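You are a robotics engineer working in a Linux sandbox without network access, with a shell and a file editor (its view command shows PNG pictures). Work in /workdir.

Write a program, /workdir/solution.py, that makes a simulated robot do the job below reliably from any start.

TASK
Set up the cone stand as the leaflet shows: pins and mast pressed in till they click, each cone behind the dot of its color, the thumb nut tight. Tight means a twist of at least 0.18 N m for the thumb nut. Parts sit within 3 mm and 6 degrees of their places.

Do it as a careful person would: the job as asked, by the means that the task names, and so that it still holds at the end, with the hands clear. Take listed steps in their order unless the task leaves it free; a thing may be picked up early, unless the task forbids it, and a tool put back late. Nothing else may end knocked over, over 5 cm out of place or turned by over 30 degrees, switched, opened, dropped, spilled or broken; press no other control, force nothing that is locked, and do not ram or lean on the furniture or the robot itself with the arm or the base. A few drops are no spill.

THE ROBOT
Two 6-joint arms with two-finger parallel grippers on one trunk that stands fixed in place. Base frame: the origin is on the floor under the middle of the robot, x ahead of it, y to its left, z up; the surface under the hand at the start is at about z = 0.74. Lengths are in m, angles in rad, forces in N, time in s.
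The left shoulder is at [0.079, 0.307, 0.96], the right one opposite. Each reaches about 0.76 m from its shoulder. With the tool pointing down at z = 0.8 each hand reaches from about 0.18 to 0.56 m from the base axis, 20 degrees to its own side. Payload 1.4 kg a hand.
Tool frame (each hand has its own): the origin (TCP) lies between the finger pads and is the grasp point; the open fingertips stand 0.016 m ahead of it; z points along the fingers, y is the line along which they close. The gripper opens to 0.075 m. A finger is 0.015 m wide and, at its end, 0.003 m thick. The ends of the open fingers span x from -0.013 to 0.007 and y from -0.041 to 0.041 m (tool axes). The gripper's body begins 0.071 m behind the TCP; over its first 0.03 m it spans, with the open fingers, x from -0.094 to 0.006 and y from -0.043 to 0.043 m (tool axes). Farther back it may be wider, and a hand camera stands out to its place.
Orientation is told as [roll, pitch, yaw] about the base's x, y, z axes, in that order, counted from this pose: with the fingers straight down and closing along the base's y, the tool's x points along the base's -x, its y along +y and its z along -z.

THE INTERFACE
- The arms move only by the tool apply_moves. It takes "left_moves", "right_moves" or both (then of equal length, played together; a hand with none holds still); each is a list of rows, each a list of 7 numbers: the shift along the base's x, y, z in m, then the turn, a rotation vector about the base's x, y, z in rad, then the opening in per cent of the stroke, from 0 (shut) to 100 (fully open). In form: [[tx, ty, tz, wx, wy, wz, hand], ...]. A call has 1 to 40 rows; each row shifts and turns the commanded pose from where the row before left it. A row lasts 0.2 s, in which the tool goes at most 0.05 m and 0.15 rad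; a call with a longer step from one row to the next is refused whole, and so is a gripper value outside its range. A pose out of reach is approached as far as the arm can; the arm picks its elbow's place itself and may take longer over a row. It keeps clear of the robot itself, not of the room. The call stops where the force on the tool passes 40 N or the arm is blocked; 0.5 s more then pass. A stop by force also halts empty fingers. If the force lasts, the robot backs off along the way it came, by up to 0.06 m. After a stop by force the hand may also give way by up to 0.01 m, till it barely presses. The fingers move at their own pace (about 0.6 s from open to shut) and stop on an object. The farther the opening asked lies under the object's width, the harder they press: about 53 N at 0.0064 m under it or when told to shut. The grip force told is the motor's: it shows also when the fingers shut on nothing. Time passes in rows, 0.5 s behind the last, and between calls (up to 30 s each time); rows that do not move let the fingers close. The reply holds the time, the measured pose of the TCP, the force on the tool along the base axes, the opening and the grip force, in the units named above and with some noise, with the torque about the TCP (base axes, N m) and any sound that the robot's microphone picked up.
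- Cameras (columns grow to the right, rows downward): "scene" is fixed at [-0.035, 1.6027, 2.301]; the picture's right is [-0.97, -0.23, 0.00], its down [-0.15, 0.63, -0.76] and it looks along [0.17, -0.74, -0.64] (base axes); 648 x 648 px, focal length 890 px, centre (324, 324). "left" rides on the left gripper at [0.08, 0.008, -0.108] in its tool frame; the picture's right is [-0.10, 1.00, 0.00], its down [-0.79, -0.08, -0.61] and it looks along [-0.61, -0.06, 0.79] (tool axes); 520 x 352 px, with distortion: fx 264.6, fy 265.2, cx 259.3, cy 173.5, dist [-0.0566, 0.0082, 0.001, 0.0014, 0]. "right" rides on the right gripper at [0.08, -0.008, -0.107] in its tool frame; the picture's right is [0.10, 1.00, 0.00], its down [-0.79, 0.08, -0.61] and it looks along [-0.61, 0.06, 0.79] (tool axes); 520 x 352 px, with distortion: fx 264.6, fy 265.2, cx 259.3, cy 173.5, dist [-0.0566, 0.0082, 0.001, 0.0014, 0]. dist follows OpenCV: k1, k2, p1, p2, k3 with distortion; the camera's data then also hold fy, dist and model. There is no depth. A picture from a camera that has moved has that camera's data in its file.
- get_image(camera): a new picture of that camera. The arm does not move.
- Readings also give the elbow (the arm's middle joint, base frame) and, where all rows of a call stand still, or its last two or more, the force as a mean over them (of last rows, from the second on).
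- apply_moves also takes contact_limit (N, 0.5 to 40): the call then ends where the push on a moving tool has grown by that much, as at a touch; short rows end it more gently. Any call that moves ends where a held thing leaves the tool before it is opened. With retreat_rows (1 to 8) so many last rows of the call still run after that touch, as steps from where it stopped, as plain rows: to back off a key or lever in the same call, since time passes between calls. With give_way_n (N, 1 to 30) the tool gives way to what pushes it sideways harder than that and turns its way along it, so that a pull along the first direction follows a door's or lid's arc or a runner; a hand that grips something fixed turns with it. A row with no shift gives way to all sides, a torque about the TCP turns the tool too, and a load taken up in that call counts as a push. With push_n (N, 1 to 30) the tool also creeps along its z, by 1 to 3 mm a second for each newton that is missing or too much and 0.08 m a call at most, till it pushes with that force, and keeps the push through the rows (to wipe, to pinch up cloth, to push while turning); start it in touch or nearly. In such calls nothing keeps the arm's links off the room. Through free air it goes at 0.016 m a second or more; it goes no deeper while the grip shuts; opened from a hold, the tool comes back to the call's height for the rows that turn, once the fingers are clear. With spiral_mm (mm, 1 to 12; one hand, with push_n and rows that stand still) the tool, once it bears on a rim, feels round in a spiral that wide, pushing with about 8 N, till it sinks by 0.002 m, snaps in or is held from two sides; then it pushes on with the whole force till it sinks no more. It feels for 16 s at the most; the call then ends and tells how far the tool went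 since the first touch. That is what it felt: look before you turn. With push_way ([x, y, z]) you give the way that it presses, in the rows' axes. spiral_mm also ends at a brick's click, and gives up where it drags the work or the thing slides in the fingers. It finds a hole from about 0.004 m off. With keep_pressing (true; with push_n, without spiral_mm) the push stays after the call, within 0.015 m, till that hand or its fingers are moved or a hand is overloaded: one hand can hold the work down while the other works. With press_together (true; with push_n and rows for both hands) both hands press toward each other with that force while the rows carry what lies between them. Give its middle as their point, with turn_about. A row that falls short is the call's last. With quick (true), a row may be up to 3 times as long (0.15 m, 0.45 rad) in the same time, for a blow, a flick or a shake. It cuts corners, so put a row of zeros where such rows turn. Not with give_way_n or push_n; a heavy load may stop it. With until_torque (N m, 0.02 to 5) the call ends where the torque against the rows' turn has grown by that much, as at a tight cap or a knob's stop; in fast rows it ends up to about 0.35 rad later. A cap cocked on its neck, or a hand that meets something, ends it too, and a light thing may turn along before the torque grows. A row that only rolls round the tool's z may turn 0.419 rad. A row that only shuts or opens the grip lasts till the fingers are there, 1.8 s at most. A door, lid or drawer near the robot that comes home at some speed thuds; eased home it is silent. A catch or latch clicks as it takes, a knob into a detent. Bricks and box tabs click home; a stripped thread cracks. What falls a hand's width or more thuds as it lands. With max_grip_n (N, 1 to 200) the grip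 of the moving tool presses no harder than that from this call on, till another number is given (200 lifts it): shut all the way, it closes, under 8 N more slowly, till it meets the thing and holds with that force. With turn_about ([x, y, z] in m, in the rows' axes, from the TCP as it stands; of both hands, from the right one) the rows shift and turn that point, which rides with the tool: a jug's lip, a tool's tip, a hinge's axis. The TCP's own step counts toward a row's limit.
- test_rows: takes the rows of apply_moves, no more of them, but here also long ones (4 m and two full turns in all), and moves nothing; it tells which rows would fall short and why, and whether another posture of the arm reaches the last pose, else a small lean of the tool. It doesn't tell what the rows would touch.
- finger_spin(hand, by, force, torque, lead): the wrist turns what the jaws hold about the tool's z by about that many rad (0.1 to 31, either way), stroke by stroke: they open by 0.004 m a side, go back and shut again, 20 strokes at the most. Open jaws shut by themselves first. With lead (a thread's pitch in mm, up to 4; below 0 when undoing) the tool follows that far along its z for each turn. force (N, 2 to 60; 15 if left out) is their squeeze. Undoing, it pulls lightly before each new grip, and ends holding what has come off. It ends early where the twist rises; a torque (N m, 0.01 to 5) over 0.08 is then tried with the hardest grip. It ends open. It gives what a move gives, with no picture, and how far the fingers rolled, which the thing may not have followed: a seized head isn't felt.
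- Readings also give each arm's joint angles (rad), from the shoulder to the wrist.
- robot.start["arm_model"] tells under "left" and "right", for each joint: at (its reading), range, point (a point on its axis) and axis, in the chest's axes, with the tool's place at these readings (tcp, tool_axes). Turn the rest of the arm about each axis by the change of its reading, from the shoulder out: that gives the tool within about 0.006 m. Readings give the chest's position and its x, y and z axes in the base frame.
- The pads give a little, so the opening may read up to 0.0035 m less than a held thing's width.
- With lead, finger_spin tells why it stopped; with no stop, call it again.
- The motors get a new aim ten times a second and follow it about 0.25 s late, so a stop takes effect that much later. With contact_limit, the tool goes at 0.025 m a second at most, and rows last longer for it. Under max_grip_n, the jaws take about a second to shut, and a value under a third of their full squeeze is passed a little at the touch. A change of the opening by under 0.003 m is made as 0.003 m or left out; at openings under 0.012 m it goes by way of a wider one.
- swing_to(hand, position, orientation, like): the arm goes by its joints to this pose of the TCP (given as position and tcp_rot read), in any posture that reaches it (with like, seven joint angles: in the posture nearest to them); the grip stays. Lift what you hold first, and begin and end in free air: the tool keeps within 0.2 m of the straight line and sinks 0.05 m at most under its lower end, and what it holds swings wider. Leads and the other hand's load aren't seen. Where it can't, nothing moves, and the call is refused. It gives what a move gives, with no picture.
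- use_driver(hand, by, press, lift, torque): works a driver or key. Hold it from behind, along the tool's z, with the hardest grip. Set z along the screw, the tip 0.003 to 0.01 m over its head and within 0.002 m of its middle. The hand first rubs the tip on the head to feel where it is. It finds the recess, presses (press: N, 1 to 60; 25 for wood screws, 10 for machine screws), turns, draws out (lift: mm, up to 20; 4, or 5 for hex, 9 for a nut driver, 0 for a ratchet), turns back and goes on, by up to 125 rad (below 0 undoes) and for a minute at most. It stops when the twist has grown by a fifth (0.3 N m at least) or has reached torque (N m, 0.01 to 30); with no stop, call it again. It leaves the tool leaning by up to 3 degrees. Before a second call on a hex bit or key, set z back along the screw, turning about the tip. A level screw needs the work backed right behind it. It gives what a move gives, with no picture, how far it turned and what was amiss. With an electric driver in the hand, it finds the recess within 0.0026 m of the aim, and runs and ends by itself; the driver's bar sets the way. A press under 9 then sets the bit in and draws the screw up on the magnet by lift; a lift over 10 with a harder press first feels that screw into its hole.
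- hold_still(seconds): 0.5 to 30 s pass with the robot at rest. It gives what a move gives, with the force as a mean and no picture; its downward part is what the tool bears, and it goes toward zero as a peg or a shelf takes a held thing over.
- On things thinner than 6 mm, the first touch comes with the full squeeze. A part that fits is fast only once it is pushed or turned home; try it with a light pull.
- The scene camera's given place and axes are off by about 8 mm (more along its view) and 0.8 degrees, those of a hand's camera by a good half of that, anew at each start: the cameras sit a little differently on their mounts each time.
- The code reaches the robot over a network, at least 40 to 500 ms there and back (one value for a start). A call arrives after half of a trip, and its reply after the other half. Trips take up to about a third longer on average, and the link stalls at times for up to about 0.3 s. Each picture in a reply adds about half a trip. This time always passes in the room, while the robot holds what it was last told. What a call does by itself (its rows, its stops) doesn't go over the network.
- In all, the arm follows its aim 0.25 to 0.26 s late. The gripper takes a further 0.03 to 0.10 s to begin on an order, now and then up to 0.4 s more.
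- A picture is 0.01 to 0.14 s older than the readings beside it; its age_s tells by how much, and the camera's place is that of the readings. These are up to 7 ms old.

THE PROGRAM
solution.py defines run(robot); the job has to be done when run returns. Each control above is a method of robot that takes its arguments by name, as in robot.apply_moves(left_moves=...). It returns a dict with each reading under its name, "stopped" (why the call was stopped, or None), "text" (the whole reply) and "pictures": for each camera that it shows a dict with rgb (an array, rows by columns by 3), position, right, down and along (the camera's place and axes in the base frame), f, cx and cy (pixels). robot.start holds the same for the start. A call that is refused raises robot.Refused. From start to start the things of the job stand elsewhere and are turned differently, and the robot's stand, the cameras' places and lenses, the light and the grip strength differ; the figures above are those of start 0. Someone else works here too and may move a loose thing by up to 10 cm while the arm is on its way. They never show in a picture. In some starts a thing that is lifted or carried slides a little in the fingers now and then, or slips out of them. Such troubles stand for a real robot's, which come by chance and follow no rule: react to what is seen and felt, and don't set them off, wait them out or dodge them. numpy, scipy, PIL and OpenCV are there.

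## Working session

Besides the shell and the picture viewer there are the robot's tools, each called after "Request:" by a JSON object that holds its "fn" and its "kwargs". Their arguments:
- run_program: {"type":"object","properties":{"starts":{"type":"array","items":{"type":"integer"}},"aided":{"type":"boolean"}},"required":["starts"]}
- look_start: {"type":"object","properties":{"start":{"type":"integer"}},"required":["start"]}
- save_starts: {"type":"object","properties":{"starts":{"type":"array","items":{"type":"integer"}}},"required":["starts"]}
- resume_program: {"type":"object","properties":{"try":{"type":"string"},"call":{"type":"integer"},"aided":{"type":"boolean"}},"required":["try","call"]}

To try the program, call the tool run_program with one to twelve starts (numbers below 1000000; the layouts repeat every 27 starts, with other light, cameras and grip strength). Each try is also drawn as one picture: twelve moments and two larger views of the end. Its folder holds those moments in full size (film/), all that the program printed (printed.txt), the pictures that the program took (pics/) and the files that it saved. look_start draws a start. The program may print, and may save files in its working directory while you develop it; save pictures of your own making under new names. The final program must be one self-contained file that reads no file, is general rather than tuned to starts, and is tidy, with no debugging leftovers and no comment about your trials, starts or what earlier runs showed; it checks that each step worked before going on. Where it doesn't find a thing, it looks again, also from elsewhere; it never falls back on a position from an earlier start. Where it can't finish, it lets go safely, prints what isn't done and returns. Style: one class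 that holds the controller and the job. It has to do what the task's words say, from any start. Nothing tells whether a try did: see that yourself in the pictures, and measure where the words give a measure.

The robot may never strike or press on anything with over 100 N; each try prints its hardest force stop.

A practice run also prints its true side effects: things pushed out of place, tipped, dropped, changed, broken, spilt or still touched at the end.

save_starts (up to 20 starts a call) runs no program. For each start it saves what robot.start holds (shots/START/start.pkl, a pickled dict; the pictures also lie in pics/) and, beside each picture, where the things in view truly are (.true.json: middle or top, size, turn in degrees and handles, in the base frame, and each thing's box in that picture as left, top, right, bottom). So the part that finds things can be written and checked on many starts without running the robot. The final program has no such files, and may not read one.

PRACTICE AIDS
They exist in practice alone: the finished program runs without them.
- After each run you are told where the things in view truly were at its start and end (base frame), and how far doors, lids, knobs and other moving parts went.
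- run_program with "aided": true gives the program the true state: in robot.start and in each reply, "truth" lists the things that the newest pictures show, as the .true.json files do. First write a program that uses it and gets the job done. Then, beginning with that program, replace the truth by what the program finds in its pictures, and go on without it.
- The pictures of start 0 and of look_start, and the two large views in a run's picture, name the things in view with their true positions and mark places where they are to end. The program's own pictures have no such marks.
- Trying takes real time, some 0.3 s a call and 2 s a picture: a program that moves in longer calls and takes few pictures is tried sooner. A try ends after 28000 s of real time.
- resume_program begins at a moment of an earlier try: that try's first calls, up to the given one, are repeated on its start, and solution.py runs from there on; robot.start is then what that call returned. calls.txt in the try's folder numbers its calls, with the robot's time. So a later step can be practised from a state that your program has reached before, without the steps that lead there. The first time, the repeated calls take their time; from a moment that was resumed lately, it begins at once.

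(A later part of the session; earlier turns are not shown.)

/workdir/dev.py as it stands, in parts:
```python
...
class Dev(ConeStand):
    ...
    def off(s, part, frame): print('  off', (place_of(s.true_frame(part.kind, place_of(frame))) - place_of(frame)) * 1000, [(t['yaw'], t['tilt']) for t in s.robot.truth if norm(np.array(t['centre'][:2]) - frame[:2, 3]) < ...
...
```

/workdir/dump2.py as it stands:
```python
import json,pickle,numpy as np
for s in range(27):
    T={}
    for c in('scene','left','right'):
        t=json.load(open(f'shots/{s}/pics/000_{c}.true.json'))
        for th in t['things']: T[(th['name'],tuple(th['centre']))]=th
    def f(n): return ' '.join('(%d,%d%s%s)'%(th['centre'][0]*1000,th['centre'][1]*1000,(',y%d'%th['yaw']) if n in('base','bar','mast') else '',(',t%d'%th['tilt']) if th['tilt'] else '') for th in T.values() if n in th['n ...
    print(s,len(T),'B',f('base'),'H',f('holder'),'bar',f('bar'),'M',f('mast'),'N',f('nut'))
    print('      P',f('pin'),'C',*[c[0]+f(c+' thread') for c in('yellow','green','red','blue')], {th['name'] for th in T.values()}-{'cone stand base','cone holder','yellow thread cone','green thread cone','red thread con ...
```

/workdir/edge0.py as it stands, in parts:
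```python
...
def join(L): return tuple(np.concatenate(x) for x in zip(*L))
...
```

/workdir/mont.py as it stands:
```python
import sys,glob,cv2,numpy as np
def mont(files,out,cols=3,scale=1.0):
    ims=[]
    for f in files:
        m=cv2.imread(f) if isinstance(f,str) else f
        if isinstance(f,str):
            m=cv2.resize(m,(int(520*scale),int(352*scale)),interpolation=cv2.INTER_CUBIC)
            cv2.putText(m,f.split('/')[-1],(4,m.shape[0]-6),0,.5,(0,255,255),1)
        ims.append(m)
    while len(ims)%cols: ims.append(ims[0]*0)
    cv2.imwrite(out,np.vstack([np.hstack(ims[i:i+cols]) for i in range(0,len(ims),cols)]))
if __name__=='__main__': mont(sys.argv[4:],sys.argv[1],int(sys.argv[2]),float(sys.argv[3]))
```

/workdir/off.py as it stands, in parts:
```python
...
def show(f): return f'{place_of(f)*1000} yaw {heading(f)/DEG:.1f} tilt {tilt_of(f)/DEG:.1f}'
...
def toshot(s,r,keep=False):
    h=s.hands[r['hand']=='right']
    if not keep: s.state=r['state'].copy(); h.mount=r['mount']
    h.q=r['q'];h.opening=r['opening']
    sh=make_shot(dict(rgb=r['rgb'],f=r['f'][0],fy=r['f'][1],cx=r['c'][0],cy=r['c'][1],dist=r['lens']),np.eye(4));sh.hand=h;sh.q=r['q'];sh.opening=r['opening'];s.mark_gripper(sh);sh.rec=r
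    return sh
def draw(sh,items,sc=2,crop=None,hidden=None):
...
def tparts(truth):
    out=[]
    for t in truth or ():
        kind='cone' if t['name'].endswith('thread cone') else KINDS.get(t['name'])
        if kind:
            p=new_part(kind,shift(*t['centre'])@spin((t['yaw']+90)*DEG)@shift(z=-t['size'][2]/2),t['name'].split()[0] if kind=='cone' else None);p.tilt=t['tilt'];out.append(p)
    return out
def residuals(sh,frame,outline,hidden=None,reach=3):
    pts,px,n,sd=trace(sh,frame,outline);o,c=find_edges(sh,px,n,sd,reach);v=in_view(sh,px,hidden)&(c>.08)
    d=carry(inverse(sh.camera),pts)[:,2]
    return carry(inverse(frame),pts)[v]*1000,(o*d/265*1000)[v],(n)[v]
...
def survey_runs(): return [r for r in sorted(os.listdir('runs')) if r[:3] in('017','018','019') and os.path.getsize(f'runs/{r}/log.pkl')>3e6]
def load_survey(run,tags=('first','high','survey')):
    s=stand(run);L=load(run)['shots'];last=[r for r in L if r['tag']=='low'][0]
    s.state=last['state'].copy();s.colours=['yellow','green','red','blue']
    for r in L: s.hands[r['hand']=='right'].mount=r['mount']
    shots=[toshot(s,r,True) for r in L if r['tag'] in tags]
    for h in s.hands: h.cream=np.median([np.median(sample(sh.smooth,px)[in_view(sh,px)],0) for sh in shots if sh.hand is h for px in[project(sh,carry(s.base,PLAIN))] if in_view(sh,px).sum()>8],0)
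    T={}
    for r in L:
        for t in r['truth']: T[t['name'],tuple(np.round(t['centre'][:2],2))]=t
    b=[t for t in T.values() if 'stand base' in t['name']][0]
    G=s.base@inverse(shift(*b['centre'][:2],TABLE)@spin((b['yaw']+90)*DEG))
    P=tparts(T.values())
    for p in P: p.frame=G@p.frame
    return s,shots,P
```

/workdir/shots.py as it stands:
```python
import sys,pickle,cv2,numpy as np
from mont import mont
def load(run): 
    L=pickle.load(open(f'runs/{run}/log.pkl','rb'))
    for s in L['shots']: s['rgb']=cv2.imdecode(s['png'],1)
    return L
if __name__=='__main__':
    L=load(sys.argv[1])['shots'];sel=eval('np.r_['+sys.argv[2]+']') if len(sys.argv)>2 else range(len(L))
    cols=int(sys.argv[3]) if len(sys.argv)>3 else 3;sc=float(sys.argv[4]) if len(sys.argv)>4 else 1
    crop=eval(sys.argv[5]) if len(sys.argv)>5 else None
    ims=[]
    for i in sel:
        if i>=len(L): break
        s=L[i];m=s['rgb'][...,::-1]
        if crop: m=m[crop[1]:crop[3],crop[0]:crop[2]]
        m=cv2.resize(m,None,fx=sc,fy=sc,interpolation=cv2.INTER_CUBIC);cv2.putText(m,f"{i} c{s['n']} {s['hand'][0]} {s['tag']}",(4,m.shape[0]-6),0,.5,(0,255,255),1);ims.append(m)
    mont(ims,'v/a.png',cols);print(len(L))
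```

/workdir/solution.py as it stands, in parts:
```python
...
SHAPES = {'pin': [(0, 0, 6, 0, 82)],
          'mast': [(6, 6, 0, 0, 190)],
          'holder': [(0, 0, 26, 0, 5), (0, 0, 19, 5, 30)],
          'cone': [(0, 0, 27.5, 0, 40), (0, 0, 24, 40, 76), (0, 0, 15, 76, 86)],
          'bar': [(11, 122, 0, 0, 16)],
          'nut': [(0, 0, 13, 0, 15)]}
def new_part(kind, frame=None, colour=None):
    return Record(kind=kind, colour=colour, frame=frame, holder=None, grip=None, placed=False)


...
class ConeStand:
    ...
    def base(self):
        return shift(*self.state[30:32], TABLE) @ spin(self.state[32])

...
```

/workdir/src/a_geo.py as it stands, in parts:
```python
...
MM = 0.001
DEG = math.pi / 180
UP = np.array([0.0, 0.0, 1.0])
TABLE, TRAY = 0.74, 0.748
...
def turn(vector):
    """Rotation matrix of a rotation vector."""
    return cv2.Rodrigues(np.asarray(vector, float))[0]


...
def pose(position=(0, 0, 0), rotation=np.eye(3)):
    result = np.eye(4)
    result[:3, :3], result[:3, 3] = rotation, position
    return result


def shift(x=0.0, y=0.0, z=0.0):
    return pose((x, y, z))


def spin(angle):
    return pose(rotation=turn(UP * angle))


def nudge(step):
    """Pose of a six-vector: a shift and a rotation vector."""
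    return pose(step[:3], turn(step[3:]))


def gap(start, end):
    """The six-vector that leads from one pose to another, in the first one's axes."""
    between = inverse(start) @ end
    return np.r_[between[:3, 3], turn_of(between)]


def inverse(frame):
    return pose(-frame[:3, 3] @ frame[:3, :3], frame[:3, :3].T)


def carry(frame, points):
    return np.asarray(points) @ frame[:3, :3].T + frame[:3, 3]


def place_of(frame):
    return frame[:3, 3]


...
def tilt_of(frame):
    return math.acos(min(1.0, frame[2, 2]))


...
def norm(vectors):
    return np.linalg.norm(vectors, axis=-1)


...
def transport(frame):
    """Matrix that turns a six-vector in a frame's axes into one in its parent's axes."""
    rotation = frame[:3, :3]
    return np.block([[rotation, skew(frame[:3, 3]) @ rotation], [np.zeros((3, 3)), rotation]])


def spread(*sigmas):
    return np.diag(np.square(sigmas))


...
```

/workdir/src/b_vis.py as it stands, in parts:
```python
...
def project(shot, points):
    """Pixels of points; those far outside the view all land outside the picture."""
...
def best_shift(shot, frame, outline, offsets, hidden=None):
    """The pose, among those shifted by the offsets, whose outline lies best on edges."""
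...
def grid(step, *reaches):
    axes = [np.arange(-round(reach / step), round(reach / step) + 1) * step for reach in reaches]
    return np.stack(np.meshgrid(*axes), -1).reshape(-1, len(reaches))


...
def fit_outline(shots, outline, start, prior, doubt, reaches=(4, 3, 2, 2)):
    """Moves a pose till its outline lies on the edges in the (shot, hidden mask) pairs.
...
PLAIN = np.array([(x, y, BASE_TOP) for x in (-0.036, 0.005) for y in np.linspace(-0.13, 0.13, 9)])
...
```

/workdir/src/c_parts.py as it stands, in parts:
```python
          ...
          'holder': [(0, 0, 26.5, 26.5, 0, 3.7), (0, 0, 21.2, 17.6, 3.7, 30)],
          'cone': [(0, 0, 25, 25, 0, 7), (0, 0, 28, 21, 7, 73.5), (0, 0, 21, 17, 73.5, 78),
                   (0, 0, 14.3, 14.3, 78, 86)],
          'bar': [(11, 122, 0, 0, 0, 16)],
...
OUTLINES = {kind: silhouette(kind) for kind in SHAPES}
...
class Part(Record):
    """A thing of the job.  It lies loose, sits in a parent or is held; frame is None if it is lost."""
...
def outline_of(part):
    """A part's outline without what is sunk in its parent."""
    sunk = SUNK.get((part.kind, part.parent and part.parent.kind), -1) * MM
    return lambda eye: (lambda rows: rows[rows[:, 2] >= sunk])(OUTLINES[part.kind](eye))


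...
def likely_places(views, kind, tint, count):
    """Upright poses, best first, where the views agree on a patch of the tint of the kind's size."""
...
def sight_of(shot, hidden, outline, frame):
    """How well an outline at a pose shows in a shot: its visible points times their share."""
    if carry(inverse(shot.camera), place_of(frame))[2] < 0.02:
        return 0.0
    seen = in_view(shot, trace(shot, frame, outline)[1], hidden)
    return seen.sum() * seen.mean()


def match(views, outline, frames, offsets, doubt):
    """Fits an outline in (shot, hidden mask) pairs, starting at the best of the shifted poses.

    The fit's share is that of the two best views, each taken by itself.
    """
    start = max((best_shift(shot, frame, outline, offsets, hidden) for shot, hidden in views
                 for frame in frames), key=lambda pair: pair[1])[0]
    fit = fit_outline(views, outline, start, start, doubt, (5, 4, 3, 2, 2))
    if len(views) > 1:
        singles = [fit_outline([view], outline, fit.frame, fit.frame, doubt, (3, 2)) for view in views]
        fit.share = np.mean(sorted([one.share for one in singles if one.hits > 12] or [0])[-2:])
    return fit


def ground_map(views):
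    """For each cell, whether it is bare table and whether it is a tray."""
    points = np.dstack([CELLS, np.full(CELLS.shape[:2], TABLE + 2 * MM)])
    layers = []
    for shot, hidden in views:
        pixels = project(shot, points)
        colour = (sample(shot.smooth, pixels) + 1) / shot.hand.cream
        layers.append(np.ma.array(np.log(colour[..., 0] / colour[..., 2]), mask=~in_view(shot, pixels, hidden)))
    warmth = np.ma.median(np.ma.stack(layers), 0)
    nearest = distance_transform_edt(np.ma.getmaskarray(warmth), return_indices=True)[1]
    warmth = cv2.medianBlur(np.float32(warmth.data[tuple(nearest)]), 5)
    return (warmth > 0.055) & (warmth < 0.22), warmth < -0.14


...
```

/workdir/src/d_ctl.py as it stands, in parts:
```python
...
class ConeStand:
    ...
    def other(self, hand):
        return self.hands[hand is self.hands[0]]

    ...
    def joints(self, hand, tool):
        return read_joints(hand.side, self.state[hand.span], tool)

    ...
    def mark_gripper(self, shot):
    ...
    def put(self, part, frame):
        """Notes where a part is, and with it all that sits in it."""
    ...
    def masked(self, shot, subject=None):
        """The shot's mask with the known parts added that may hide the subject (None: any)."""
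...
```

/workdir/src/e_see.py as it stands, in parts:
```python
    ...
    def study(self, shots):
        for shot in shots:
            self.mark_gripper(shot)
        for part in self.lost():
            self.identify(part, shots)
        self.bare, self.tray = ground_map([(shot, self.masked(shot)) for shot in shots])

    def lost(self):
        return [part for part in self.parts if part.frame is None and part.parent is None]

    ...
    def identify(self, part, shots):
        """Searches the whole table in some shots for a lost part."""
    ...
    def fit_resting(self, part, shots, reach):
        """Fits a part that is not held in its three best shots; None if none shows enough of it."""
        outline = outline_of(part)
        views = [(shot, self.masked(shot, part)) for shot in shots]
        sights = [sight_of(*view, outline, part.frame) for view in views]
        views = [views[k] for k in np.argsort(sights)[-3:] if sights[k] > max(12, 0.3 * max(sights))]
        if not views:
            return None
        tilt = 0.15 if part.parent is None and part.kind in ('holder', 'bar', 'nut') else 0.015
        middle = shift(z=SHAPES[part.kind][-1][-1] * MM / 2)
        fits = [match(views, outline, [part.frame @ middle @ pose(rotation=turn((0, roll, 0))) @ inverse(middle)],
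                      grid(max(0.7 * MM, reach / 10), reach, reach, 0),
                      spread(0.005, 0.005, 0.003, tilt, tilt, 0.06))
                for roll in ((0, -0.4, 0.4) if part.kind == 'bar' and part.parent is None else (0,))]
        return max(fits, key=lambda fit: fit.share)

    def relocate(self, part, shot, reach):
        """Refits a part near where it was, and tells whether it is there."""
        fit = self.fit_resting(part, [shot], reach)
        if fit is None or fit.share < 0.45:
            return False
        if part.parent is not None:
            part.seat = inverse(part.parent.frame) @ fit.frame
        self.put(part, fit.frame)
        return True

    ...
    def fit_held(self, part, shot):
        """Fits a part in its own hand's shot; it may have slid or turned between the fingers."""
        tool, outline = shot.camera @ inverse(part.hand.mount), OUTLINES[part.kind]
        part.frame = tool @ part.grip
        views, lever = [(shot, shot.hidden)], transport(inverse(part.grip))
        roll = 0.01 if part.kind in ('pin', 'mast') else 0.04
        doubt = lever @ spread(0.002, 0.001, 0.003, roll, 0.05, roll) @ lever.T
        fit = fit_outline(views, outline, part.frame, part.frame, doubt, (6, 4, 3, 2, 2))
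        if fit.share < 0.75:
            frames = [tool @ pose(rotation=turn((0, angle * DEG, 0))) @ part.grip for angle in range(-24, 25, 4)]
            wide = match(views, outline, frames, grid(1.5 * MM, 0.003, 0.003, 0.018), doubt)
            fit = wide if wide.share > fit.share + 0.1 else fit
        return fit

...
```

View /workdir/start0/pics/000_scene.png

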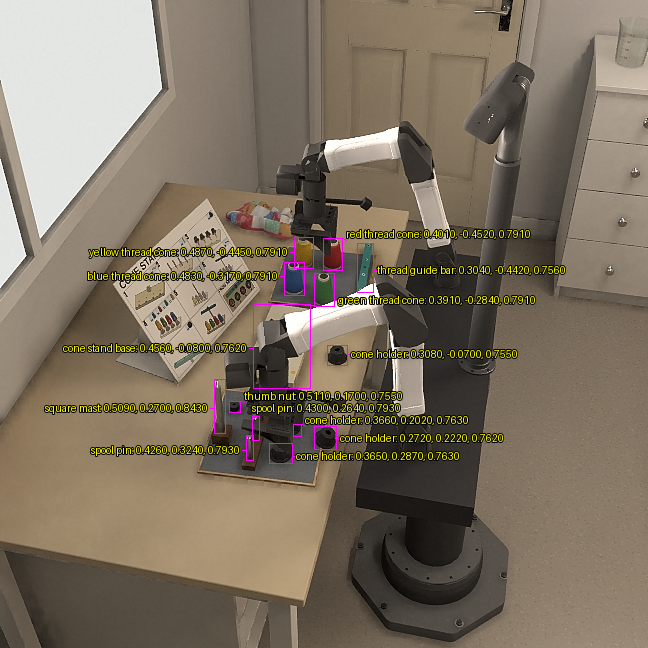

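```bash
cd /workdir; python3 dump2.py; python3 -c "
import json;t=json.load(open('shots/0/pics/000_scene.true.json'));print(t.keys());[print(x) for x in t['things'][:4]]"; cat runs/018_start2/printed.txt | tail -20
```

```text
0 16 B (456,-80,y-90) H (365,287) (308,-70) (366,202) (272,222,t18) bar (304,-442,y95) M (509,270,y-86) N (511,170)
      P (426,324) (430,264) (434,204) (438,145) C y(487,-445) g(391,-284) r(401,-452) b(483,-317) 
1 16 B (493,-142,y-87) H (348,267) (628,99,t11) (447,268) (358,37,t14) bar (370,-453,y-89) M (577,205,y-92) N (568,105)
      P (499,268) (497,208) (494,148) (492,88) C y(570,-498) g(464,-377) r(455,-512) b(546,-377) 
2 16 B (432,64,y-84) H (332,592) (467,538,t12) (286,162) (375,323) bar (275,-132,y-81,t14) M (516,415,y-90) N (511,315)
      P (436,475) (436,415) (436,355) (436,295) C y(521,-329) g(411,-170) r(401,-305) b(489,-147) 
3 16 B (406,-80,y-90) H (299,412,t11) (378,391,t15) (260,312) (242,-29) bar (328,-249,y-180,t24) M (480,261,y-99) N (474,145)
      P (410,333) (401,273) (392,214) (383,155) C y(440,-485) g(372,-339) r(350,-456) b(461,-333) 
4 16 B (404,60,y-88) H (225,417,t17) (263,11) (210,331,t10) (289,602) bar (293,-321,y98) M (466,415,y-90) N (461,315)
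      P (386,475) (386,415) (386,355) (386,295) C y(485,-320) g(394,-166) r(385,-312) b(476,-186) 
5 16 B (417,-26,y-93) H (285,280) (277,204) (218,396,t13) (630,249) bar (238,-242,y-91) M (466,315,y-90) N (451,202)
      P (386,375) (386,315) (386,255) (386,195) C y(436,-424) g(350,-277) r(336,-411) b(462,-247) 
6 16 B (406,20,y-90) H (229,504) (266,53) (253,271) (533,358) bar (213,-387,y101,t32) M (466,365,y-90) N (461,265)
      P (386,425) (386,365) (386,305) (386,245) C y(457,-376) g(361,-222) r(350,-357) b(473,-264) 
7 16 B (456,-130,y-90) H (325,361) (481,420) (303,-203) (293,61) bar (309,-442,y83) M (516,215,y-90) N (501,124)
      P (436,275) (436,215) (436,155) (436,95) C y(482,-488) g(421,-363) r(400,-497) b(514,-339) 
8 16 B (453,20,y-96) H (239,456) (345,546) (595,255) (329,344) bar (327,-308,y110) M (516,365,y-90) N (511,265)
      P (436,425) (436,365) (436,305) (436,245) C y(550,-351) g(443,-219) r(440,-355) b(534,-183) 
9 16 B (436,-27,y-96) H (313,497) (286,293) (287,88) (686,305) bar (323,-437,y87) M (516,315,y-90) N (524,213)
      P (436,375) (436,315) (436,255) (436,195) C y(529,-417) g(414,-251) r(419,-404) b(513,-284) 
10 16 B (414,6,y-89) H (236,521) (230,77) (281,219) (358,541) bar (234,-98,y106,t3) M (483,358,y-89) N (480,258)
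      P (402,416) (403,356) (404,296) (405,236) C y(454,-371) g(348,-215) r(354,-359) b(479,-205) 
11 16 B (385,-30,y-91) H (349,479) (208,267,t10) (242,-5) (324,321) bar (266,-345,y-90) M (466,315,y-90) N (470,224)
      P (386,375) (386,315) (386,255) (386,195) C y(464,-429) g(355,-286) r(351,-405) b(456,-295) 
12 16 B (496,20,y-86) H (518,553) (353,477,t11) (350,81) (592,429) bar (306,-376,y-91) M (576,357,y-89) N (572,257)
      P (495,416) (496,356) (496,296) (497,236) C y(561,-362) g(469,-218) r(461,-353) b(575,-222) 
13 16 B (551,-37,y-90) H (527,444,t12) (360,337,t10) (667,273,t10) (418,-113) bar (359,-323,y89) M (616,305,y-101) N (592,208)
      P (548,379) (537,320) (526,261) (515,202) C y(601,-415) g(511,-270) r(501,-405) b(608,-275) 
14 16 B (557,-89,y-87) H (435,278) (411,58) (491,462) (392,-111) bar (379,-337,y-76,t9) M (616,265,y-90) N (595,170)
      P (536,325) (536,265) (536,205) (536,145) C y(622,-458) g(526,-326) r(520,-461) b(620,-301) 
15 16 B (567,-76,y-88) H (507,468) (463,241) (743,249) (471,125) bar (433,-500,y78) M (616,265,y-90) N (594,164)
      P (536,325) (536,265) (536,205) (536,145) C y(620,-428) g(545,-318) r(527,-452) b(638,-281) 
16 16 B (430,13,y-90) H (563,183,t11) (358,519) (234,82) (620,406) bar (261,-172,y-90) M (516,365,y-90) N (511,265)
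      P (436,425) (436,365) (436,305) (436,245) C y(514,-371) g(435,-220) r(415,-354) b(524,-267) 
17 16 B (488,-86,y-93) H (348,31) (306,195) (416,256) (541,389,t11) bar (339,-229,y82,t3) M (584,266,y-91) N (577,166)
      P (505,327) (504,267) (502,207) (501,147) C y(533,-433) g(442,-298) r(439,-454) b(537,-320) 
18 16 B (500,27,y-90) H (407,518) (348,277) (359,-45) (575,507) bar (388,-213,y-90) M (560,362,y-90) N (555,262)
      P (480,422) (480,362) (480,302) (480,242) C y(558,-357) g(470,-211) r(458,-345) b(550,-252) 
19 16 B (570,-73,y-93) H (452,162) (702,40) (370,-6) (382,-165) bar (378,-454,y-90) M (616,265,y-90) N (611,165)
      P (536,325) (536,265) (536,205) (536,145) C y(559,-440) g(472,-281) r(477,-463) b(563,-308) 
20 16 B (560,-27,y-90) H (358,296,t10) (430,487) (461,180) (380,9) bar (449,-394,y86) M (616,315,y-90) N (602,195)
      P (536,375) (536,315) (536,255) (536,195) C y(615,-420) g(525,-232) r(516,-403) b(626,-270) 
21 16 B (502,76,y-85) H (340,176) (601,607) (367,-23) (598,507) bar (416,-237,y-179) M (566,415,y-90) N (561,315)
      P (486,475) (486,415) (486,355) (486,295) C y(557,-328) g(474,-179) r(458,-313) b(575,-147) 
22 16 B (392,-76,y-89) H (210,184,t10) (321,310) (333,142) (259,37) bar (222,-339,y-92) M (466,265,y-90) N (461,165)
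      P (386,325) (386,265) (386,205) (386,145) C y(487,-449) g(378,-302) r(387,-452) b(477,-329) 
23 16 B (515,15,y-96) H (364,489,t11) (593,417) (409,279) bar (348,-270,y-68) M (566,365,y-90) N (561,265)
      P (486,425) (486,365) (486,305) (486,245) C y(580,-333) g(471,-217) r(465,-352) b(556,-221) {'cone stand thread parts board'}
24 16 B (404,-32,y-95) H (506,459) (259,28) (293,208) (233,-139) bar (286,-346,y-94) M (466,315,y-90) N (469,228)
      P (386,375) (386,315) (386,255) (386,195) C y(465,-429) g(386,-278) r(366,-412) b(479,-309) 
25 16 B (470,-85,y-90) H (367,352) (662,247) (351,31) (331,-170) bar (316,-409,y-83) M (506,273,y-91) N (484,159)
      P (427,335) (426,275) (424,215) (423,155) C y(507,-458) g(401,-324) r(407,-459) b(499,-338) 
26 16 B (416,-29,y-86) H (244,188) (223,291,t14) (276,-98) (266,-9) bar (215,-273,y-84,t15) M (466,330,y-87) N (467,229)
      P (383,385) (386,325) (390,265) (393,205) C y(438,-412) g(340,-258) r(339,-400) b(447,-243) 
dict_keys(['time_s', 'things'])
{'name': 'cone stand base', 'centre': [0.456, -0.08, 0.762], 'size': [0.292, 0.132, 0.045], 'yaw': -90.0, 'tilt': 0, 'foot_top_z': [0.74, 0.785], 'box': [253, 304, 310, 388]}
{'name': 'cone holder', 'centre': [0.365, 0.287, 0.763], 'size': [0.053, 0.05, 0.03], 'yaw': -61.0, 'tilt': 0, 'foot_top_z': [0.748, 0.778], 'box': [269, 443, 292, 463]}
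{'name': 'yellow thread cone', 'centre': [0.487, -0.445, 0.791], 'size': [0.055, 0.055, 0.086], 'yaw': -176.0, 'tilt': 0, 'foot_top_z': [0.748, 0.834], 'box': [294, 237, 313, 268]}
{'name': 'cone holder', 'centre': [0.308, -0.07, 0.755], 'size': [0.053, 0.05, 0.03], 'yaw': 138.0, 'tilt': 0, 'foot_top_z': [0.74, 0.77], 'box': [327, 345, 347, 365]}
high 3
high 3
15
low 3
low 3
base [417.7  78.2 740. ] yaw 8.7 tilt 0.0 ['yellow', 'green', 'red', 'blue']
   truth cone stand base [0.432, 0.064, 0.762] -84.0 0 [0.74, 0.785]
```

```bash
cd /workdir; mkdir -p old; mv t[0-9]*.py x[0-9].py e[12].py edge0.py kin0.py xlib.py old/ 2>/dev/null
python3 - <<'E'
s=open('off.py').read()
s=s.replace("sh.opening=r['opening'];s.mark_gripper(sh)","sh.opening=r['opening'];o=s.other(h);oq=r.get('oq');oq=s.joints(o,r['other']) if oq is None else oq;o.q=oq;o.opening=r.get('oo',.075);sh.other=(o,oq,o.opening);s.mark_gripper(sh)")
s=s.replace("p=new_part(kind,shift(*t['centre'])@spin((t['yaw']+90)*DEG)@shift(z=-t['size'][2]/2),t['name'].split()[0] if kind=='cone' else None);","p=Part(kind,t['name'].split()[0] if kind=='cone' else None);p.frame=shift(*t['centre'])@spin((t['yaw']+90)*DEG)@shift(z=-t['size'][2]/2);")
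s=s.replace("s.colours=['yellow','green','red','blue']\n","s.colours=['yellow','green','red','blue'];s.put(s.base,shift(*s.state[30:32],TABLE)@spin(s.state[32]))\n")
s=s.replace("carry(s.base,PLAIN)","carry(s.base.frame,PLAIN)").replace("G=s.base@","G=s.base.frame@")
open('off.py','w').write(s)
E
cat > t1.py <<'E'
from off import *
for run in survey_runs():
    s,shots,P=load_survey(run);t=time.process_time();s.study(shots);t=time.process_time()-t
    out=[]
    for p in s.parts:
        c=[q for q in P if q.kind==p.kind and q.colour==p.colour]
        if p.frame is None: out.append(f'{p.kind}:LOST');continue
        if not c: continue
        m=lambda q:carry(q.frame,UP*SHAPES[q.kind][-1][-1]*MM/2)
        q=min(c,key=lambda q:norm(m(q)-m(p)));out.append(f'{p.kind[0]}{norm((m(q)-m(p))[:2])*1000:.0f}/{(m(p)-m(q))[2]*1000:.0f}'+(f'(t{tilt_of(p.frame)/DEG:.0f}/{q.tilt})' if q.tilt or tilt_of(p.frame)>5*DEG else ''))
    print(run,f'{t:.1f}s',' '.join(out),flush=True)
    pickle.dump({k:v for k,v in s.__dict__.items() if k!='robot'},open(f'v/sv_{run[4:]}.pkl','wb'))
E
python3 t1.py
```

```text
Traceback (most recent call last):
  File "/workdir/t1.py", line 1, in <module>
    from off import *
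  File "/workdir/off.py", line 2, in <module>
    for f in sorted(glob.glob('/workdir/src/[a-z]_*.py')): exec(compile(open(f).read(),f,'exec'))
                                                                ~~~~~~~^^^^^^^^^^^^^^^^^^^^^^^^^
  File "/workdir/src/e_see.py", line 4
    def survey(self):
IndentationError: unexpected indent
```

```bash
cd /workdir; sed -i "2s/.*/open('\/workdir\/v\/all.py','w').write(''.join(open(f).read() for f in sorted(glob.glob('\/workdir\/src\/[a-z]_*.py'))));exec(compile(open('\/workdir\/v\/all.py').read(),'\/workdir\/v\/all.py','exec'))/" off.py; python3 t1.py
```

```text
017_start0 8.9s p2/2 p2/1 p2/-0 p2/-1 m1/1 c1/-1 c0/-1 c0/-1 c1/-4 b2/2 h2/1 h2/-2 h1/-0 h9/-3(t16/18) n2/-1(t6/0)
017_start1 9.1s p2/-1 p1/-1 p2/-1 p1/-1 m1/-1 c3/-1 c2/0 c3/-0 c12/-5 b3/1(t17/0) h1/1(t15/14) h2/-1 h5/-4(t14/11) h4/-4 n5/-3(t11/0)
018_start10 7.8s p4/0 p4/-1 p4/-2 p3/-3 m4/-1 c4/-4 c2/-0 c6/-5 cone:LOST b7/-3(t18/3) h2/-1 h5/5 h3/2 h5/5 n1/3
018_start13 8.3s p2/-2 p2/-3 p3/-5 p4/-6 m2/-3 c2/-3 c4/-3 c2/-2 c13/-2 b1/1 h1/-1(t10/10) h1/-0 h2/-4(t11/12) h2/-1(t12/10) n2/0
018_start2 8.1s p1/1 p1/1 p1/1 p1/0 m2/1 c9/-8 c9/-4 c18/-7 c13/-8 b5/5(t6/14) h1/-1 h4/-4(t12/12) h4/5 h1/-2 n2/-1(t5/0)
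018_start21 6.4s p2/-0 p2/-2 p1/-3 p1/-4 m1/-2 c1/-1 c1/0 c1/-3 c2/1 b4/-1(t27/0) h1/4 h1/-1 h2/-2 h3/-0 n1/-2
018_start23 6.2s p2/1 p2/1 p2/2 p2/2 m2/0 c4/-2 cone:LOST c4/-1 c10/-3 b3/1 h2/0(t10/11) h2/-2 h2/-1 h3/-2 n2/-2
018_start26 7.8s p12/-11 p12/-10 p12/-9 p12/-8 m13/-11 c3/-4 c1/0 c3/-3 c3/-1 b1/-1(t12/15) h1/3 h1/-1 h1/-1 h1/1(t9/14) n1/-1
018_start3 6.4s p2/-2 p2/-2 p2/-2 p2/-1 m2/-2 c2/-3 c3/-0 c2/-2 c5/-3 b1/0(t27/24) h4/-3(t7/11) h1/2 h2/-1(t6/0) h2/-2(t14/15) n1/-0(t8/0)
018_start5 5.7s p2/-1 p2/-2 p2/-2 p3/-3 m3/-2 c2/-2 c8/-3 c2/1 c2/-4 b2/5 h2/0(t9/13) h2/-1 h2/-4 h7/4 n1/-0(t7/0)
018_start6 6.4s p2/-0 p1/-1 p1/-2 p1/-2 m1/-1 c5/-4 c0/-0 c3/-3 c1/-4 b1/2(t27/32) h1/2 h4/6 h1/-1 h2/0 n2/1
018_start9 7.7s p3/1 p3/1 p3/2 p3/3 m3/1 c11/-6 c2/-1 c5/-2 c10/-6 b3/3(t7/0) h2/-1 h1/-1 h8/7(t5/0) h3/0 n1/-2
```

```bash
cd /workdir; cat > t2.py <<'E'
from off import *
ims=[]
for run,col in (('018_start10','blue'),('018_start23','green'),('018_start2','red')):
    s,shots,P=load_survey(run)
    for p in s.lost():
        if p.colour==col: break
        s.identify(p,shots)
    q=[q for q in P if q.colour==col][0]
    views=[(sh,s.masked(sh)) for sh in shots]
    fr=likely_places(views,'cone',col,4);print(run,show(q.frame),[show(f) for f in fr])
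    p.frame=fr[0];o=outline_of(p)
    views=[(sh,s.masked(sh,p)) for sh in shots];si=[sight_of(*v,o,p.frame) for v in views];print(np.round(si))
    fit=s.fit_resting(p,shots,.012);print(show(fit.frame),fit.share,fit.hits)
    for k in np.argsort(si)[-3:]:
        sh,h=views[k];u,v=project(sh,carry(p.frame,UP*.04))
        ims.append(draw(sh,[(fit.frame,o,(255,255,255)),(q.frame,o,(0,0,0))],3,(u,v,55),h))
mont(ims,'v/a.png',3)
E
python3 t2.py
```

```text
018_start10 [ 474.8 -205.5  748. ] yaw 116.3 tilt 0.0 ['[ 472. -204.  744.] yaw -90.0 tilt 0.0', '[ 484. -236.  744.] yaw -90.0 tilt 0.0']
[40. 54. 26. 68. 66.  2. 17.  0.  0.  0.  0.  0. 65.  1. 59.  0. 71.  0. 65. 66. 72. 32.  0. 32.]
[ 475.7 -213.1  743. ] yaw -90.4 tilt 0.1 0.44975825099852845 68
018_start23 [ 467.9 -222.2  748. ] yaw -0.5 tilt 0.0 ['[ 468. -224.  744.] yaw -90.0 tilt 0.0', '[ 456. -192.  744.] yaw -90.0 tilt 0.0', '[ 500. -236.  744.] yaw -90.0 tilt 0.0']
[46. 53. 70. 24. 65.  0.  9.  0.  0.  0.  0.  0. 63.  0. 68.  0. 67.  0. 60. 64. 70. 71.  0. 18.]
[ 478.6 -227.   745.5] yaw -90.4 tilt 1.5 0.4799171842650104 76
018_start2 [ 401.9 -293.9  748. ] yaw 2.5 tilt 0.0 ['[ 396. -292.  744.] yaw -90.0 tilt 0.0', '[ 384. -260.  744.] yaw -90.0 tilt 0.0', '[ 408. -324.  744.] yaw -90.0 tilt 0.0']
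[59. 15. 55. 52. 11. 61.  2.  0.  0.  0.  0.  0.  0.  0.  0.  3.  0.  0. 35. 68.  0. 35. 16. 64.]
[ 399.3 -294.2  743.8] yaw -88.3 tilt 0.9 0.6583333333333333 88
```

View /workdir/v/a.png

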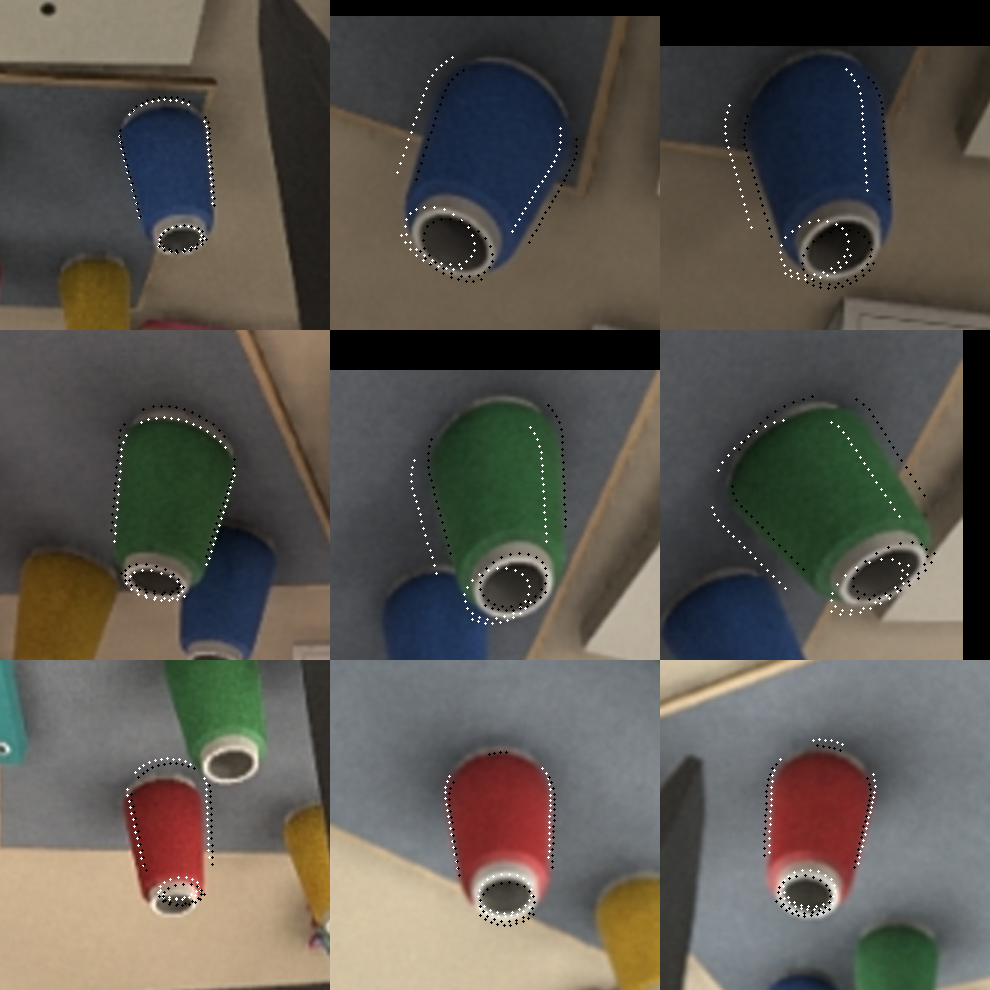

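```bash
cd /workdir; python3 - <<'E'
s=open('src/c_parts.py').read()
a=s.index('def match(');b=s.index('def ground_map')
s=s[:a]+'''def match(view, outline, frames, offsets, doubt):
    """Fits an outline in a (shot, hidden mask) pair, starting at the best of the shifted poses."""
    start = max((best_shift(view[0], frame, outline, offsets, view[1]) for frame in frames),
                key=lambda pair: pair[1])[0]
    fit = fit_outline([view], outline, start, start, doubt, (5, 4, 3, 2, 2))
    fit.camera = view[0].camera
    return fit


def fuse(fits):
    """One pose from fits in several shots, whose cameras are each a little off."""
    fits = sorted(fits, key=lambda fit: -fit.share)
    best, information, pull = fits[0], 0, 0
    for fit in fits:
        if fit.share > 0.7 * best.share and norm(gap(best.frame, fit.frame)[:3]) < 0.02:
            lever = transport(inverse(fit.frame) @ fit.camera)
            weight = np.linalg.inv(4 * fit.doubt + lever @ spread(*[0.002] * 3, *[0.01] * 3) @ lever.T)
            information, pull = information + weight, pull + weight @ gap(best.frame, fit.frame)
    return Record(frame=best.frame @ nudge(np.linalg.solve(information, pull)),
                  share=np.mean([fit.share for fit in fits[:2]]))


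'''+s[b:]
open('src/c_parts.py','w').write(s)
s=open('src/e_see.py').read()
a=s.index("        fits = [match(views");b=s.index("    def relocate")
s=s[:a]+'''        starts = [part.frame @ middle @ pose(rotation=turn((0, roll, 0))) @ inverse(middle)
                  for roll in ((0, -0.4, 0.4) if part.kind == 'bar' and part.parent is None else (0,))]
        offsets = grid(max(0.7 * MM, reach / 10), reach, reach, 0)
        doubt = spread(0.005, 0.005, 0.003, tilt, tilt, 0.06)
        return max((fuse([match(view, outline, [start], offsets, doubt) for view in views]) for start in starts),
                   key=lambda fit: fit.share)

'''+s[b:]
s=s.replace("wide = match(views, outline, frames","wide = match(views[0], outline, frames")
open('src/e_see.py','w').write(s)
E
python3 t1.py
```

```text
017_start0 9.0s p0/0 p0/-1 p1/-1 p1/-2 m2/-1 c5/-5 c8/-7 c5/-6 c5/-8 b1/-0 h2/-3 h2/-2(t17/18) h1/-4 h3/-5 n5/-5
017_start1 10.8s p2/-1 p2/-1 p2/-1 p2/-1 m2/-1 c7/-4 c7/-4 c14/-5 c11/-7 b5/-3(t16/0) h1/-5(t14/14) h2/-5 h4/-5(t14/11) h4/-3 n5/-3(t7/0)
018_start10 6.8s p4/-1 p3/-1 p3/-1 p2/-1 m4/-1 c2/-7 c13/-7 c3/-6 c6/-7 b9/3(t35/3) h2/-2 h5/2 h4/0 h5/2 n6/-5
018_start13 5.8s p3/-4 p2/-3 p2/-3 p2/-2 m2/-4 c7/-6 c7/-6 c6/-6 c10/-7 b2/5(t11/0) h1/-2(t10/10) h1/-1 h2/-5(t12/12) h4/-2(t11/10) n6/-4
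018_start2 6.8s p2/-3 p1/-3 p1/-3 p1/-3 m1/-3 c5/-8 c11/-6 c9/-6 c13/-7 b2/5(t6/14) h3/-2 h3/-3(t11/12) h3/2 h2/-4 n3/-4
018_start21 5.5s p1/-2 p1/-3 p1/-4 p1/-4 m1/-3 c6/-5 c10/-8 c4/-7 c12/-6 b3/-1 h0/-1 h1/-1 h1/-4 h4/1 n2/-4(t5/0)
018_start23 5.7s p4/-0 p4/-0 p4/-0 p4/-0 m4/-1 c8/-5 c12/-8 c10/-7 c14/-7 b5/-4 h2/-2(t10/11) h2/-1 h3/-2 h1/-2 n3/-5
018_start26 5.8s p4/-3 p4/-3 p4/-3 p4/-3 m4/-3 c3/-6 c1/-7 c3/-6 c4/-7 b2/-1(t12/15) h1/-1 h1/-1 h3/-3 h1/-2(t13/14) n0/-6
018_start3 5.5s p4/-2 p3/-2 p4/-2 p4/-1 m3/-2 c5/-7 c9/-6 c4/-6 c8/-8 b2/-2(t23/24) h0/-6(t11/11) h1/-3 h2/-5 h2/-7(t15/15) n3/-5
018_start5 5.3s p1/-1 p1/-1 p1/-1 p1/-2 m1/-1 c4/-6 c9/-7 c3/-4 c11/-8 b3/-2 h2/-2(t11/13) h2/-3 h2/-3 h1/-1 n1/-6
018_start6 6.4s p2/-1 p2/-1 p1/-1 p1/-2 m2/-1 c2/-6 c3/-9 c4/-6 c5/-8 b1/-0(t28/32) h2/-2 h2/0 h1/1 h2/-3 n2/-5(t6/0)
018_start9 5.7s p1/-4 p1/-4 p1/-4 p1/-4 m1/-4 c12/-8 c10/-8 c11/-6 c11/-8 b4/-1(t6/0) h3/-4 h2/-3 h3/-0 h5/1 n1/-5
```

```bash
cd /workdir; python3 - <<'E'
s=open('src/c_parts.py').read()
s=s.replace("""'cone': [(0, 0, 25, 25, 0, 7), (0, 0, 28, 21, 7, 73.5), (0, 0, 21, 17, 73.5, 78),
                   (0, 0, 14.3, 14.3, 78, 86)],""","""'cone': [(0, 0, 28, 21, 7, 73.5), (0, 0, 21, 17, 73.5, 78), (0, 0, 14.3, 14.3, 78, 86)],""")
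open('src/c_parts.py','w').write(s)
E
python3 t1.py; sed -i "s/(('018_start10','blue'),('018_start23','green'),('018_start2','red'))/(('018_start9','blue'),('018_start23','green'),('018_start2','red'))/; s/,fit.hits//" t2.py; python3 t2.py
```

```text
017_start0 5.7s p0/0 p0/-1 p1/-1 p1/-2 m2/-1 c4/-5 c3/-6 c4/-6 c4/-7 b1/-0 h2/-3 h2/-2(t17/18) h1/-4 h3/-5 n5/-5
017_start1 6.1s p2/-1 p2/-1 p2/-1 p2/-1 m2/-1 c9/-5 c6/-5 c12/-6 c10/-6 b5/-3(t16/0) h1/-5(t14/14) h2/-5 h4/-5(t14/11) h4/-3 n4/-2
018_start10 5.1s p4/-1 p3/-1 p3/-1 p2/-1 m4/-1 c3/-6 c3/-7 c4/-6 c5/-7 b9/3(t35/3) h2/-2 h5/2 h4/0 h5/2 n6/-5
018_start13 5.1s p3/-4 p2/-3 p2/-3 p2/-2 m2/-4 c6/-6 c5/-6 c5/-6 c12/-5 b2/5(t11/0) h1/-2(t10/10) h1/-1 h2/-5(t12/12) h4/-2(t11/10) n6/-4
018_start2 5.0s p2/-3 p1/-3 p1/-3 p1/-3 m1/-3 c4/-8 c5/-6 c8/-7 c6/-8 b2/5(t6/14) h3/-2 h3/-3(t11/12) h3/2 h2/-4 n3/-4
018_start21 5.0s p1/-2 p1/-3 p1/-4 p1/-4 m1/-3 c5/-6 c6/-6 c4/-6 c9/-5 b1/-1 h0/-1 h1/-1 h1/-4 h4/1 n2/-4(t5/0)
018_start23 5.2s p4/-0 p4/-0 p4/-0 p4/-0 m4/-1 c9/-5 c8/-6 c9/-7 c9/-6 b5/-4 h2/-2(t10/11) h2/-1 h3/-2 h1/-2 n3/-5
018_start26 5.4s p4/-3 p4/-3 p4/-3 p4/-3 m4/-3 c3/-6 c3/-6 c2/-6 c4/-7 b2/-1(t12/15) h1/-1 h1/-1 h3/-3 h1/-2(t13/14) n0/-6
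018_start3 5.2s p4/-2 p3/-2 p4/-2 p4/-1 m3/-2 c5/-7 c4/-5 c4/-6 c5/-9 b2/-2(t23/24) h0/-6(t11/11) h1/-3 h2/-5 h2/-7(t15/15) n3/-5
018_start5 5.0s p1/-1 p1/-1 p1/-1 p1/-2 m1/-1 c3/-6 c3/-8 c3/-4 c7/-8 b3/-2 h2/-2(t11/13) h2/-3 h2/-3 h1/-1 n1/-6
018_start6 5.4s p2/-1 p2/-1 p1/-1 p1/-2 m2/-1 c2/-6 c4/-6 c4/-5 c5/-8 b1/-0(t28/32) h2/-2 h2/0 h1/1 h2/-3 n2/-5(t6/0)
018_start9 4.9s p1/-4 p1/-4 p1/-4 p1/-4 m1/-4 c10/-8 c6/-7 c7/-6 c10/-8 b4/-1(t6/0) h3/-4 h2/-3 h3/-0 h5/1 n1/-5
018_start9 [ 508.8 -277.   748. ] yaw 5.9 tilt 0.0 ['[ 504. -276.  744.] yaw -90.0 tilt 0.0', '[ 536. -288.  744.] yaw -90.0 tilt 0.0']
[15. 52.  6. 41. 62.  5.  3.  0.  0.  0.  0.  0. 60.  0. 31.  0. 65.  0. 83.  4. 91. 82. 47. 12.]
[ 518.2 -274.2  739.9] yaw -89.9 tilt 0.2 0.8253880266075388
018_start23 [ 467.9 -222.2  748. ] yaw -0.5 tilt 0.0 ['[ 468. -224.  744.] yaw -90.0 tilt 0.0', '[ 456. -192.  744.] yaw -90.0 tilt 0.0', '[ 500. -236.  744.] yaw -90.0 tilt 0.0']
[48. 54. 72. 24. 68.  0. 11.  0.  0.  0.  0.  0. 80.  0. 70.  0. 85.  0. 77. 71. 88. 78.  0. 29.]
[ 475.6 -221.5  742.3] yaw -89.5 tilt 0.1 0.9154132539091586
018_start2 [ 401.9 -293.9  748. ] yaw 2.5 tilt 0.0 ['[ 396. -292.  744.] yaw -90.0 tilt 0.0', '[ 384. -260.  744.] yaw -90.0 tilt 0.0', '[ 408. -324.  744.] yaw -90.0 tilt 0.0']
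[62. 14. 57. 53. 12. 64.  3.  0.  0.  0.  0.  0.  0.  0.  0.  3.  0.  0. 36. 80.  0. 28. 15. 82.]
[ 401.7 -302.   741.4] yaw -90.4 tilt 0.8 0.8577533577533577
```

View /workdir/v/a.png

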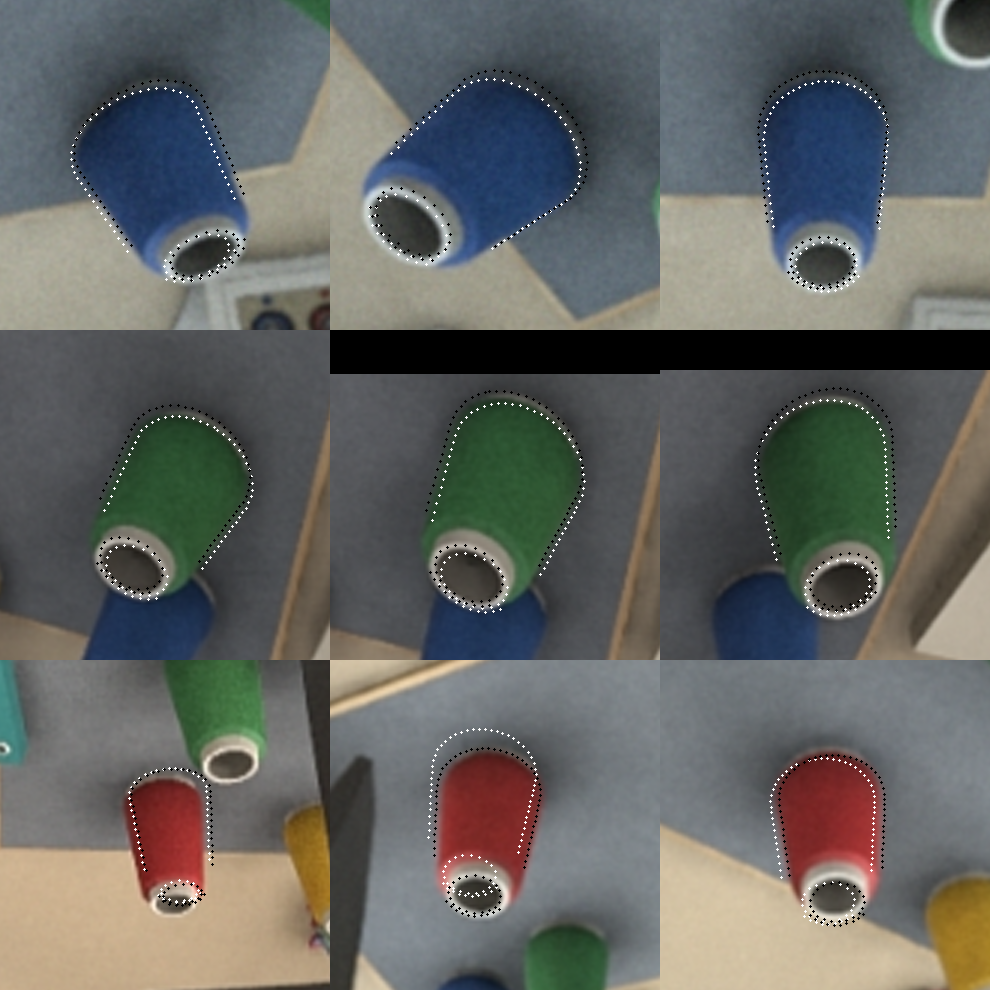

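```bash
cd /workdir; python3 - <<'E'
s=open('src/c_parts.py').read()
s=s.replace("""'cone': [(0, 0, 28, 21, 7, 73.5), (0, 0, 21, 17, 73.5, 78), (0, 0, 14.3, 14.3, 78, 86)],""","""'cone': [(0, 0, 27.3, 20.6, 9, 75), (0, 0, 14.3, 14.3, 75, 86)],""")
open('src/c_parts.py','w').write(s)
E
cat > t3.py <<'E'
from off import *
from scipy.optimize import least_squares
data=[]
for run in survey_runs():
    s,shots,P=load_survey(run,('first','high','survey','low'))
    cones=[p for p in P if p.kind=='cone'];s.parts+=cones
    for p in cones:
        for sh in shots:
            h=s.masked(sh,p)
            if sight_of(sh,h,OUTLINES['cone'],p.frame)>65:
                f=match((sh,h),OUTLINES['cone'],[p.frame],grid(.001,.012,.012,0),spread(.005,.005,.0003,.01,.01,.01))
                if f.share>.7:
                    pts,o,n=residuals(sh,f.frame,OUTLINES['cone'],h,2)
                    e=carry(inverse(f.frame),place_of(sh.camera));el=math.degrees(math.atan2(e[2]-.04,norm(e[:2])))
                    data.append((pts,o,el,norm(e)))
print(len(data))
for lo,hi in((0,45),(45,60),(60,90)):
    d=[x for x in data if lo<x[2]<=hi]
    if not d: continue
    pts=np.vstack([x[0] for x in d]);o=np.concatenate([x[1] for x in d]);r=norm(pts[:,:2])
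    print(lo,hi,len(d),[(a,round(float(np.median(o[m])),2),int(m.sum())) for a,b in((8,9.1),(9.1,25),(25,45),(45,60),(60,74.9),(74.9,75.1),(75.1,85.9)) for m in[(pts[:,2]>a)&(pts[:,2]<=b)] if m.any()],[(round(float(np.median(o[m])),2),int(m.sum())) for m in[(pts[:,2]>85.9)&(r>13),(pts[:,2]>85.9)&(r<13)] if m.any()])
E
python3 t3.py
```

```text
234
0 45 124 [(8, -0.08, 2257), (9.1, -0.04, 862), (25, -0.06, 1106), (45, -0.19, 823), (60, -0.29, 810), (74.9, -0.04, 491), (75.1, 0.32, 48)] [(-1.39, 1110), (-1.02, 1835)]
45 60 88 [(8, -0.04, 2253), (9.1, 0.0, 565), (25, -0.08, 736), (45, -0.2, 551), (60, -0.29, 547), (74.9, -0.4, 618)] [(-1.63, 715), (-0.63, 1867)]
60 90 22 [(8, -0.0, 667), (9.1, 0.27, 94), (25, 0.11, 126), (45, -0.11, 97), (60, -0.19, 103), (74.9, -0.42, 310)] [(-1.32, 12), (-0.6, 528)]
```

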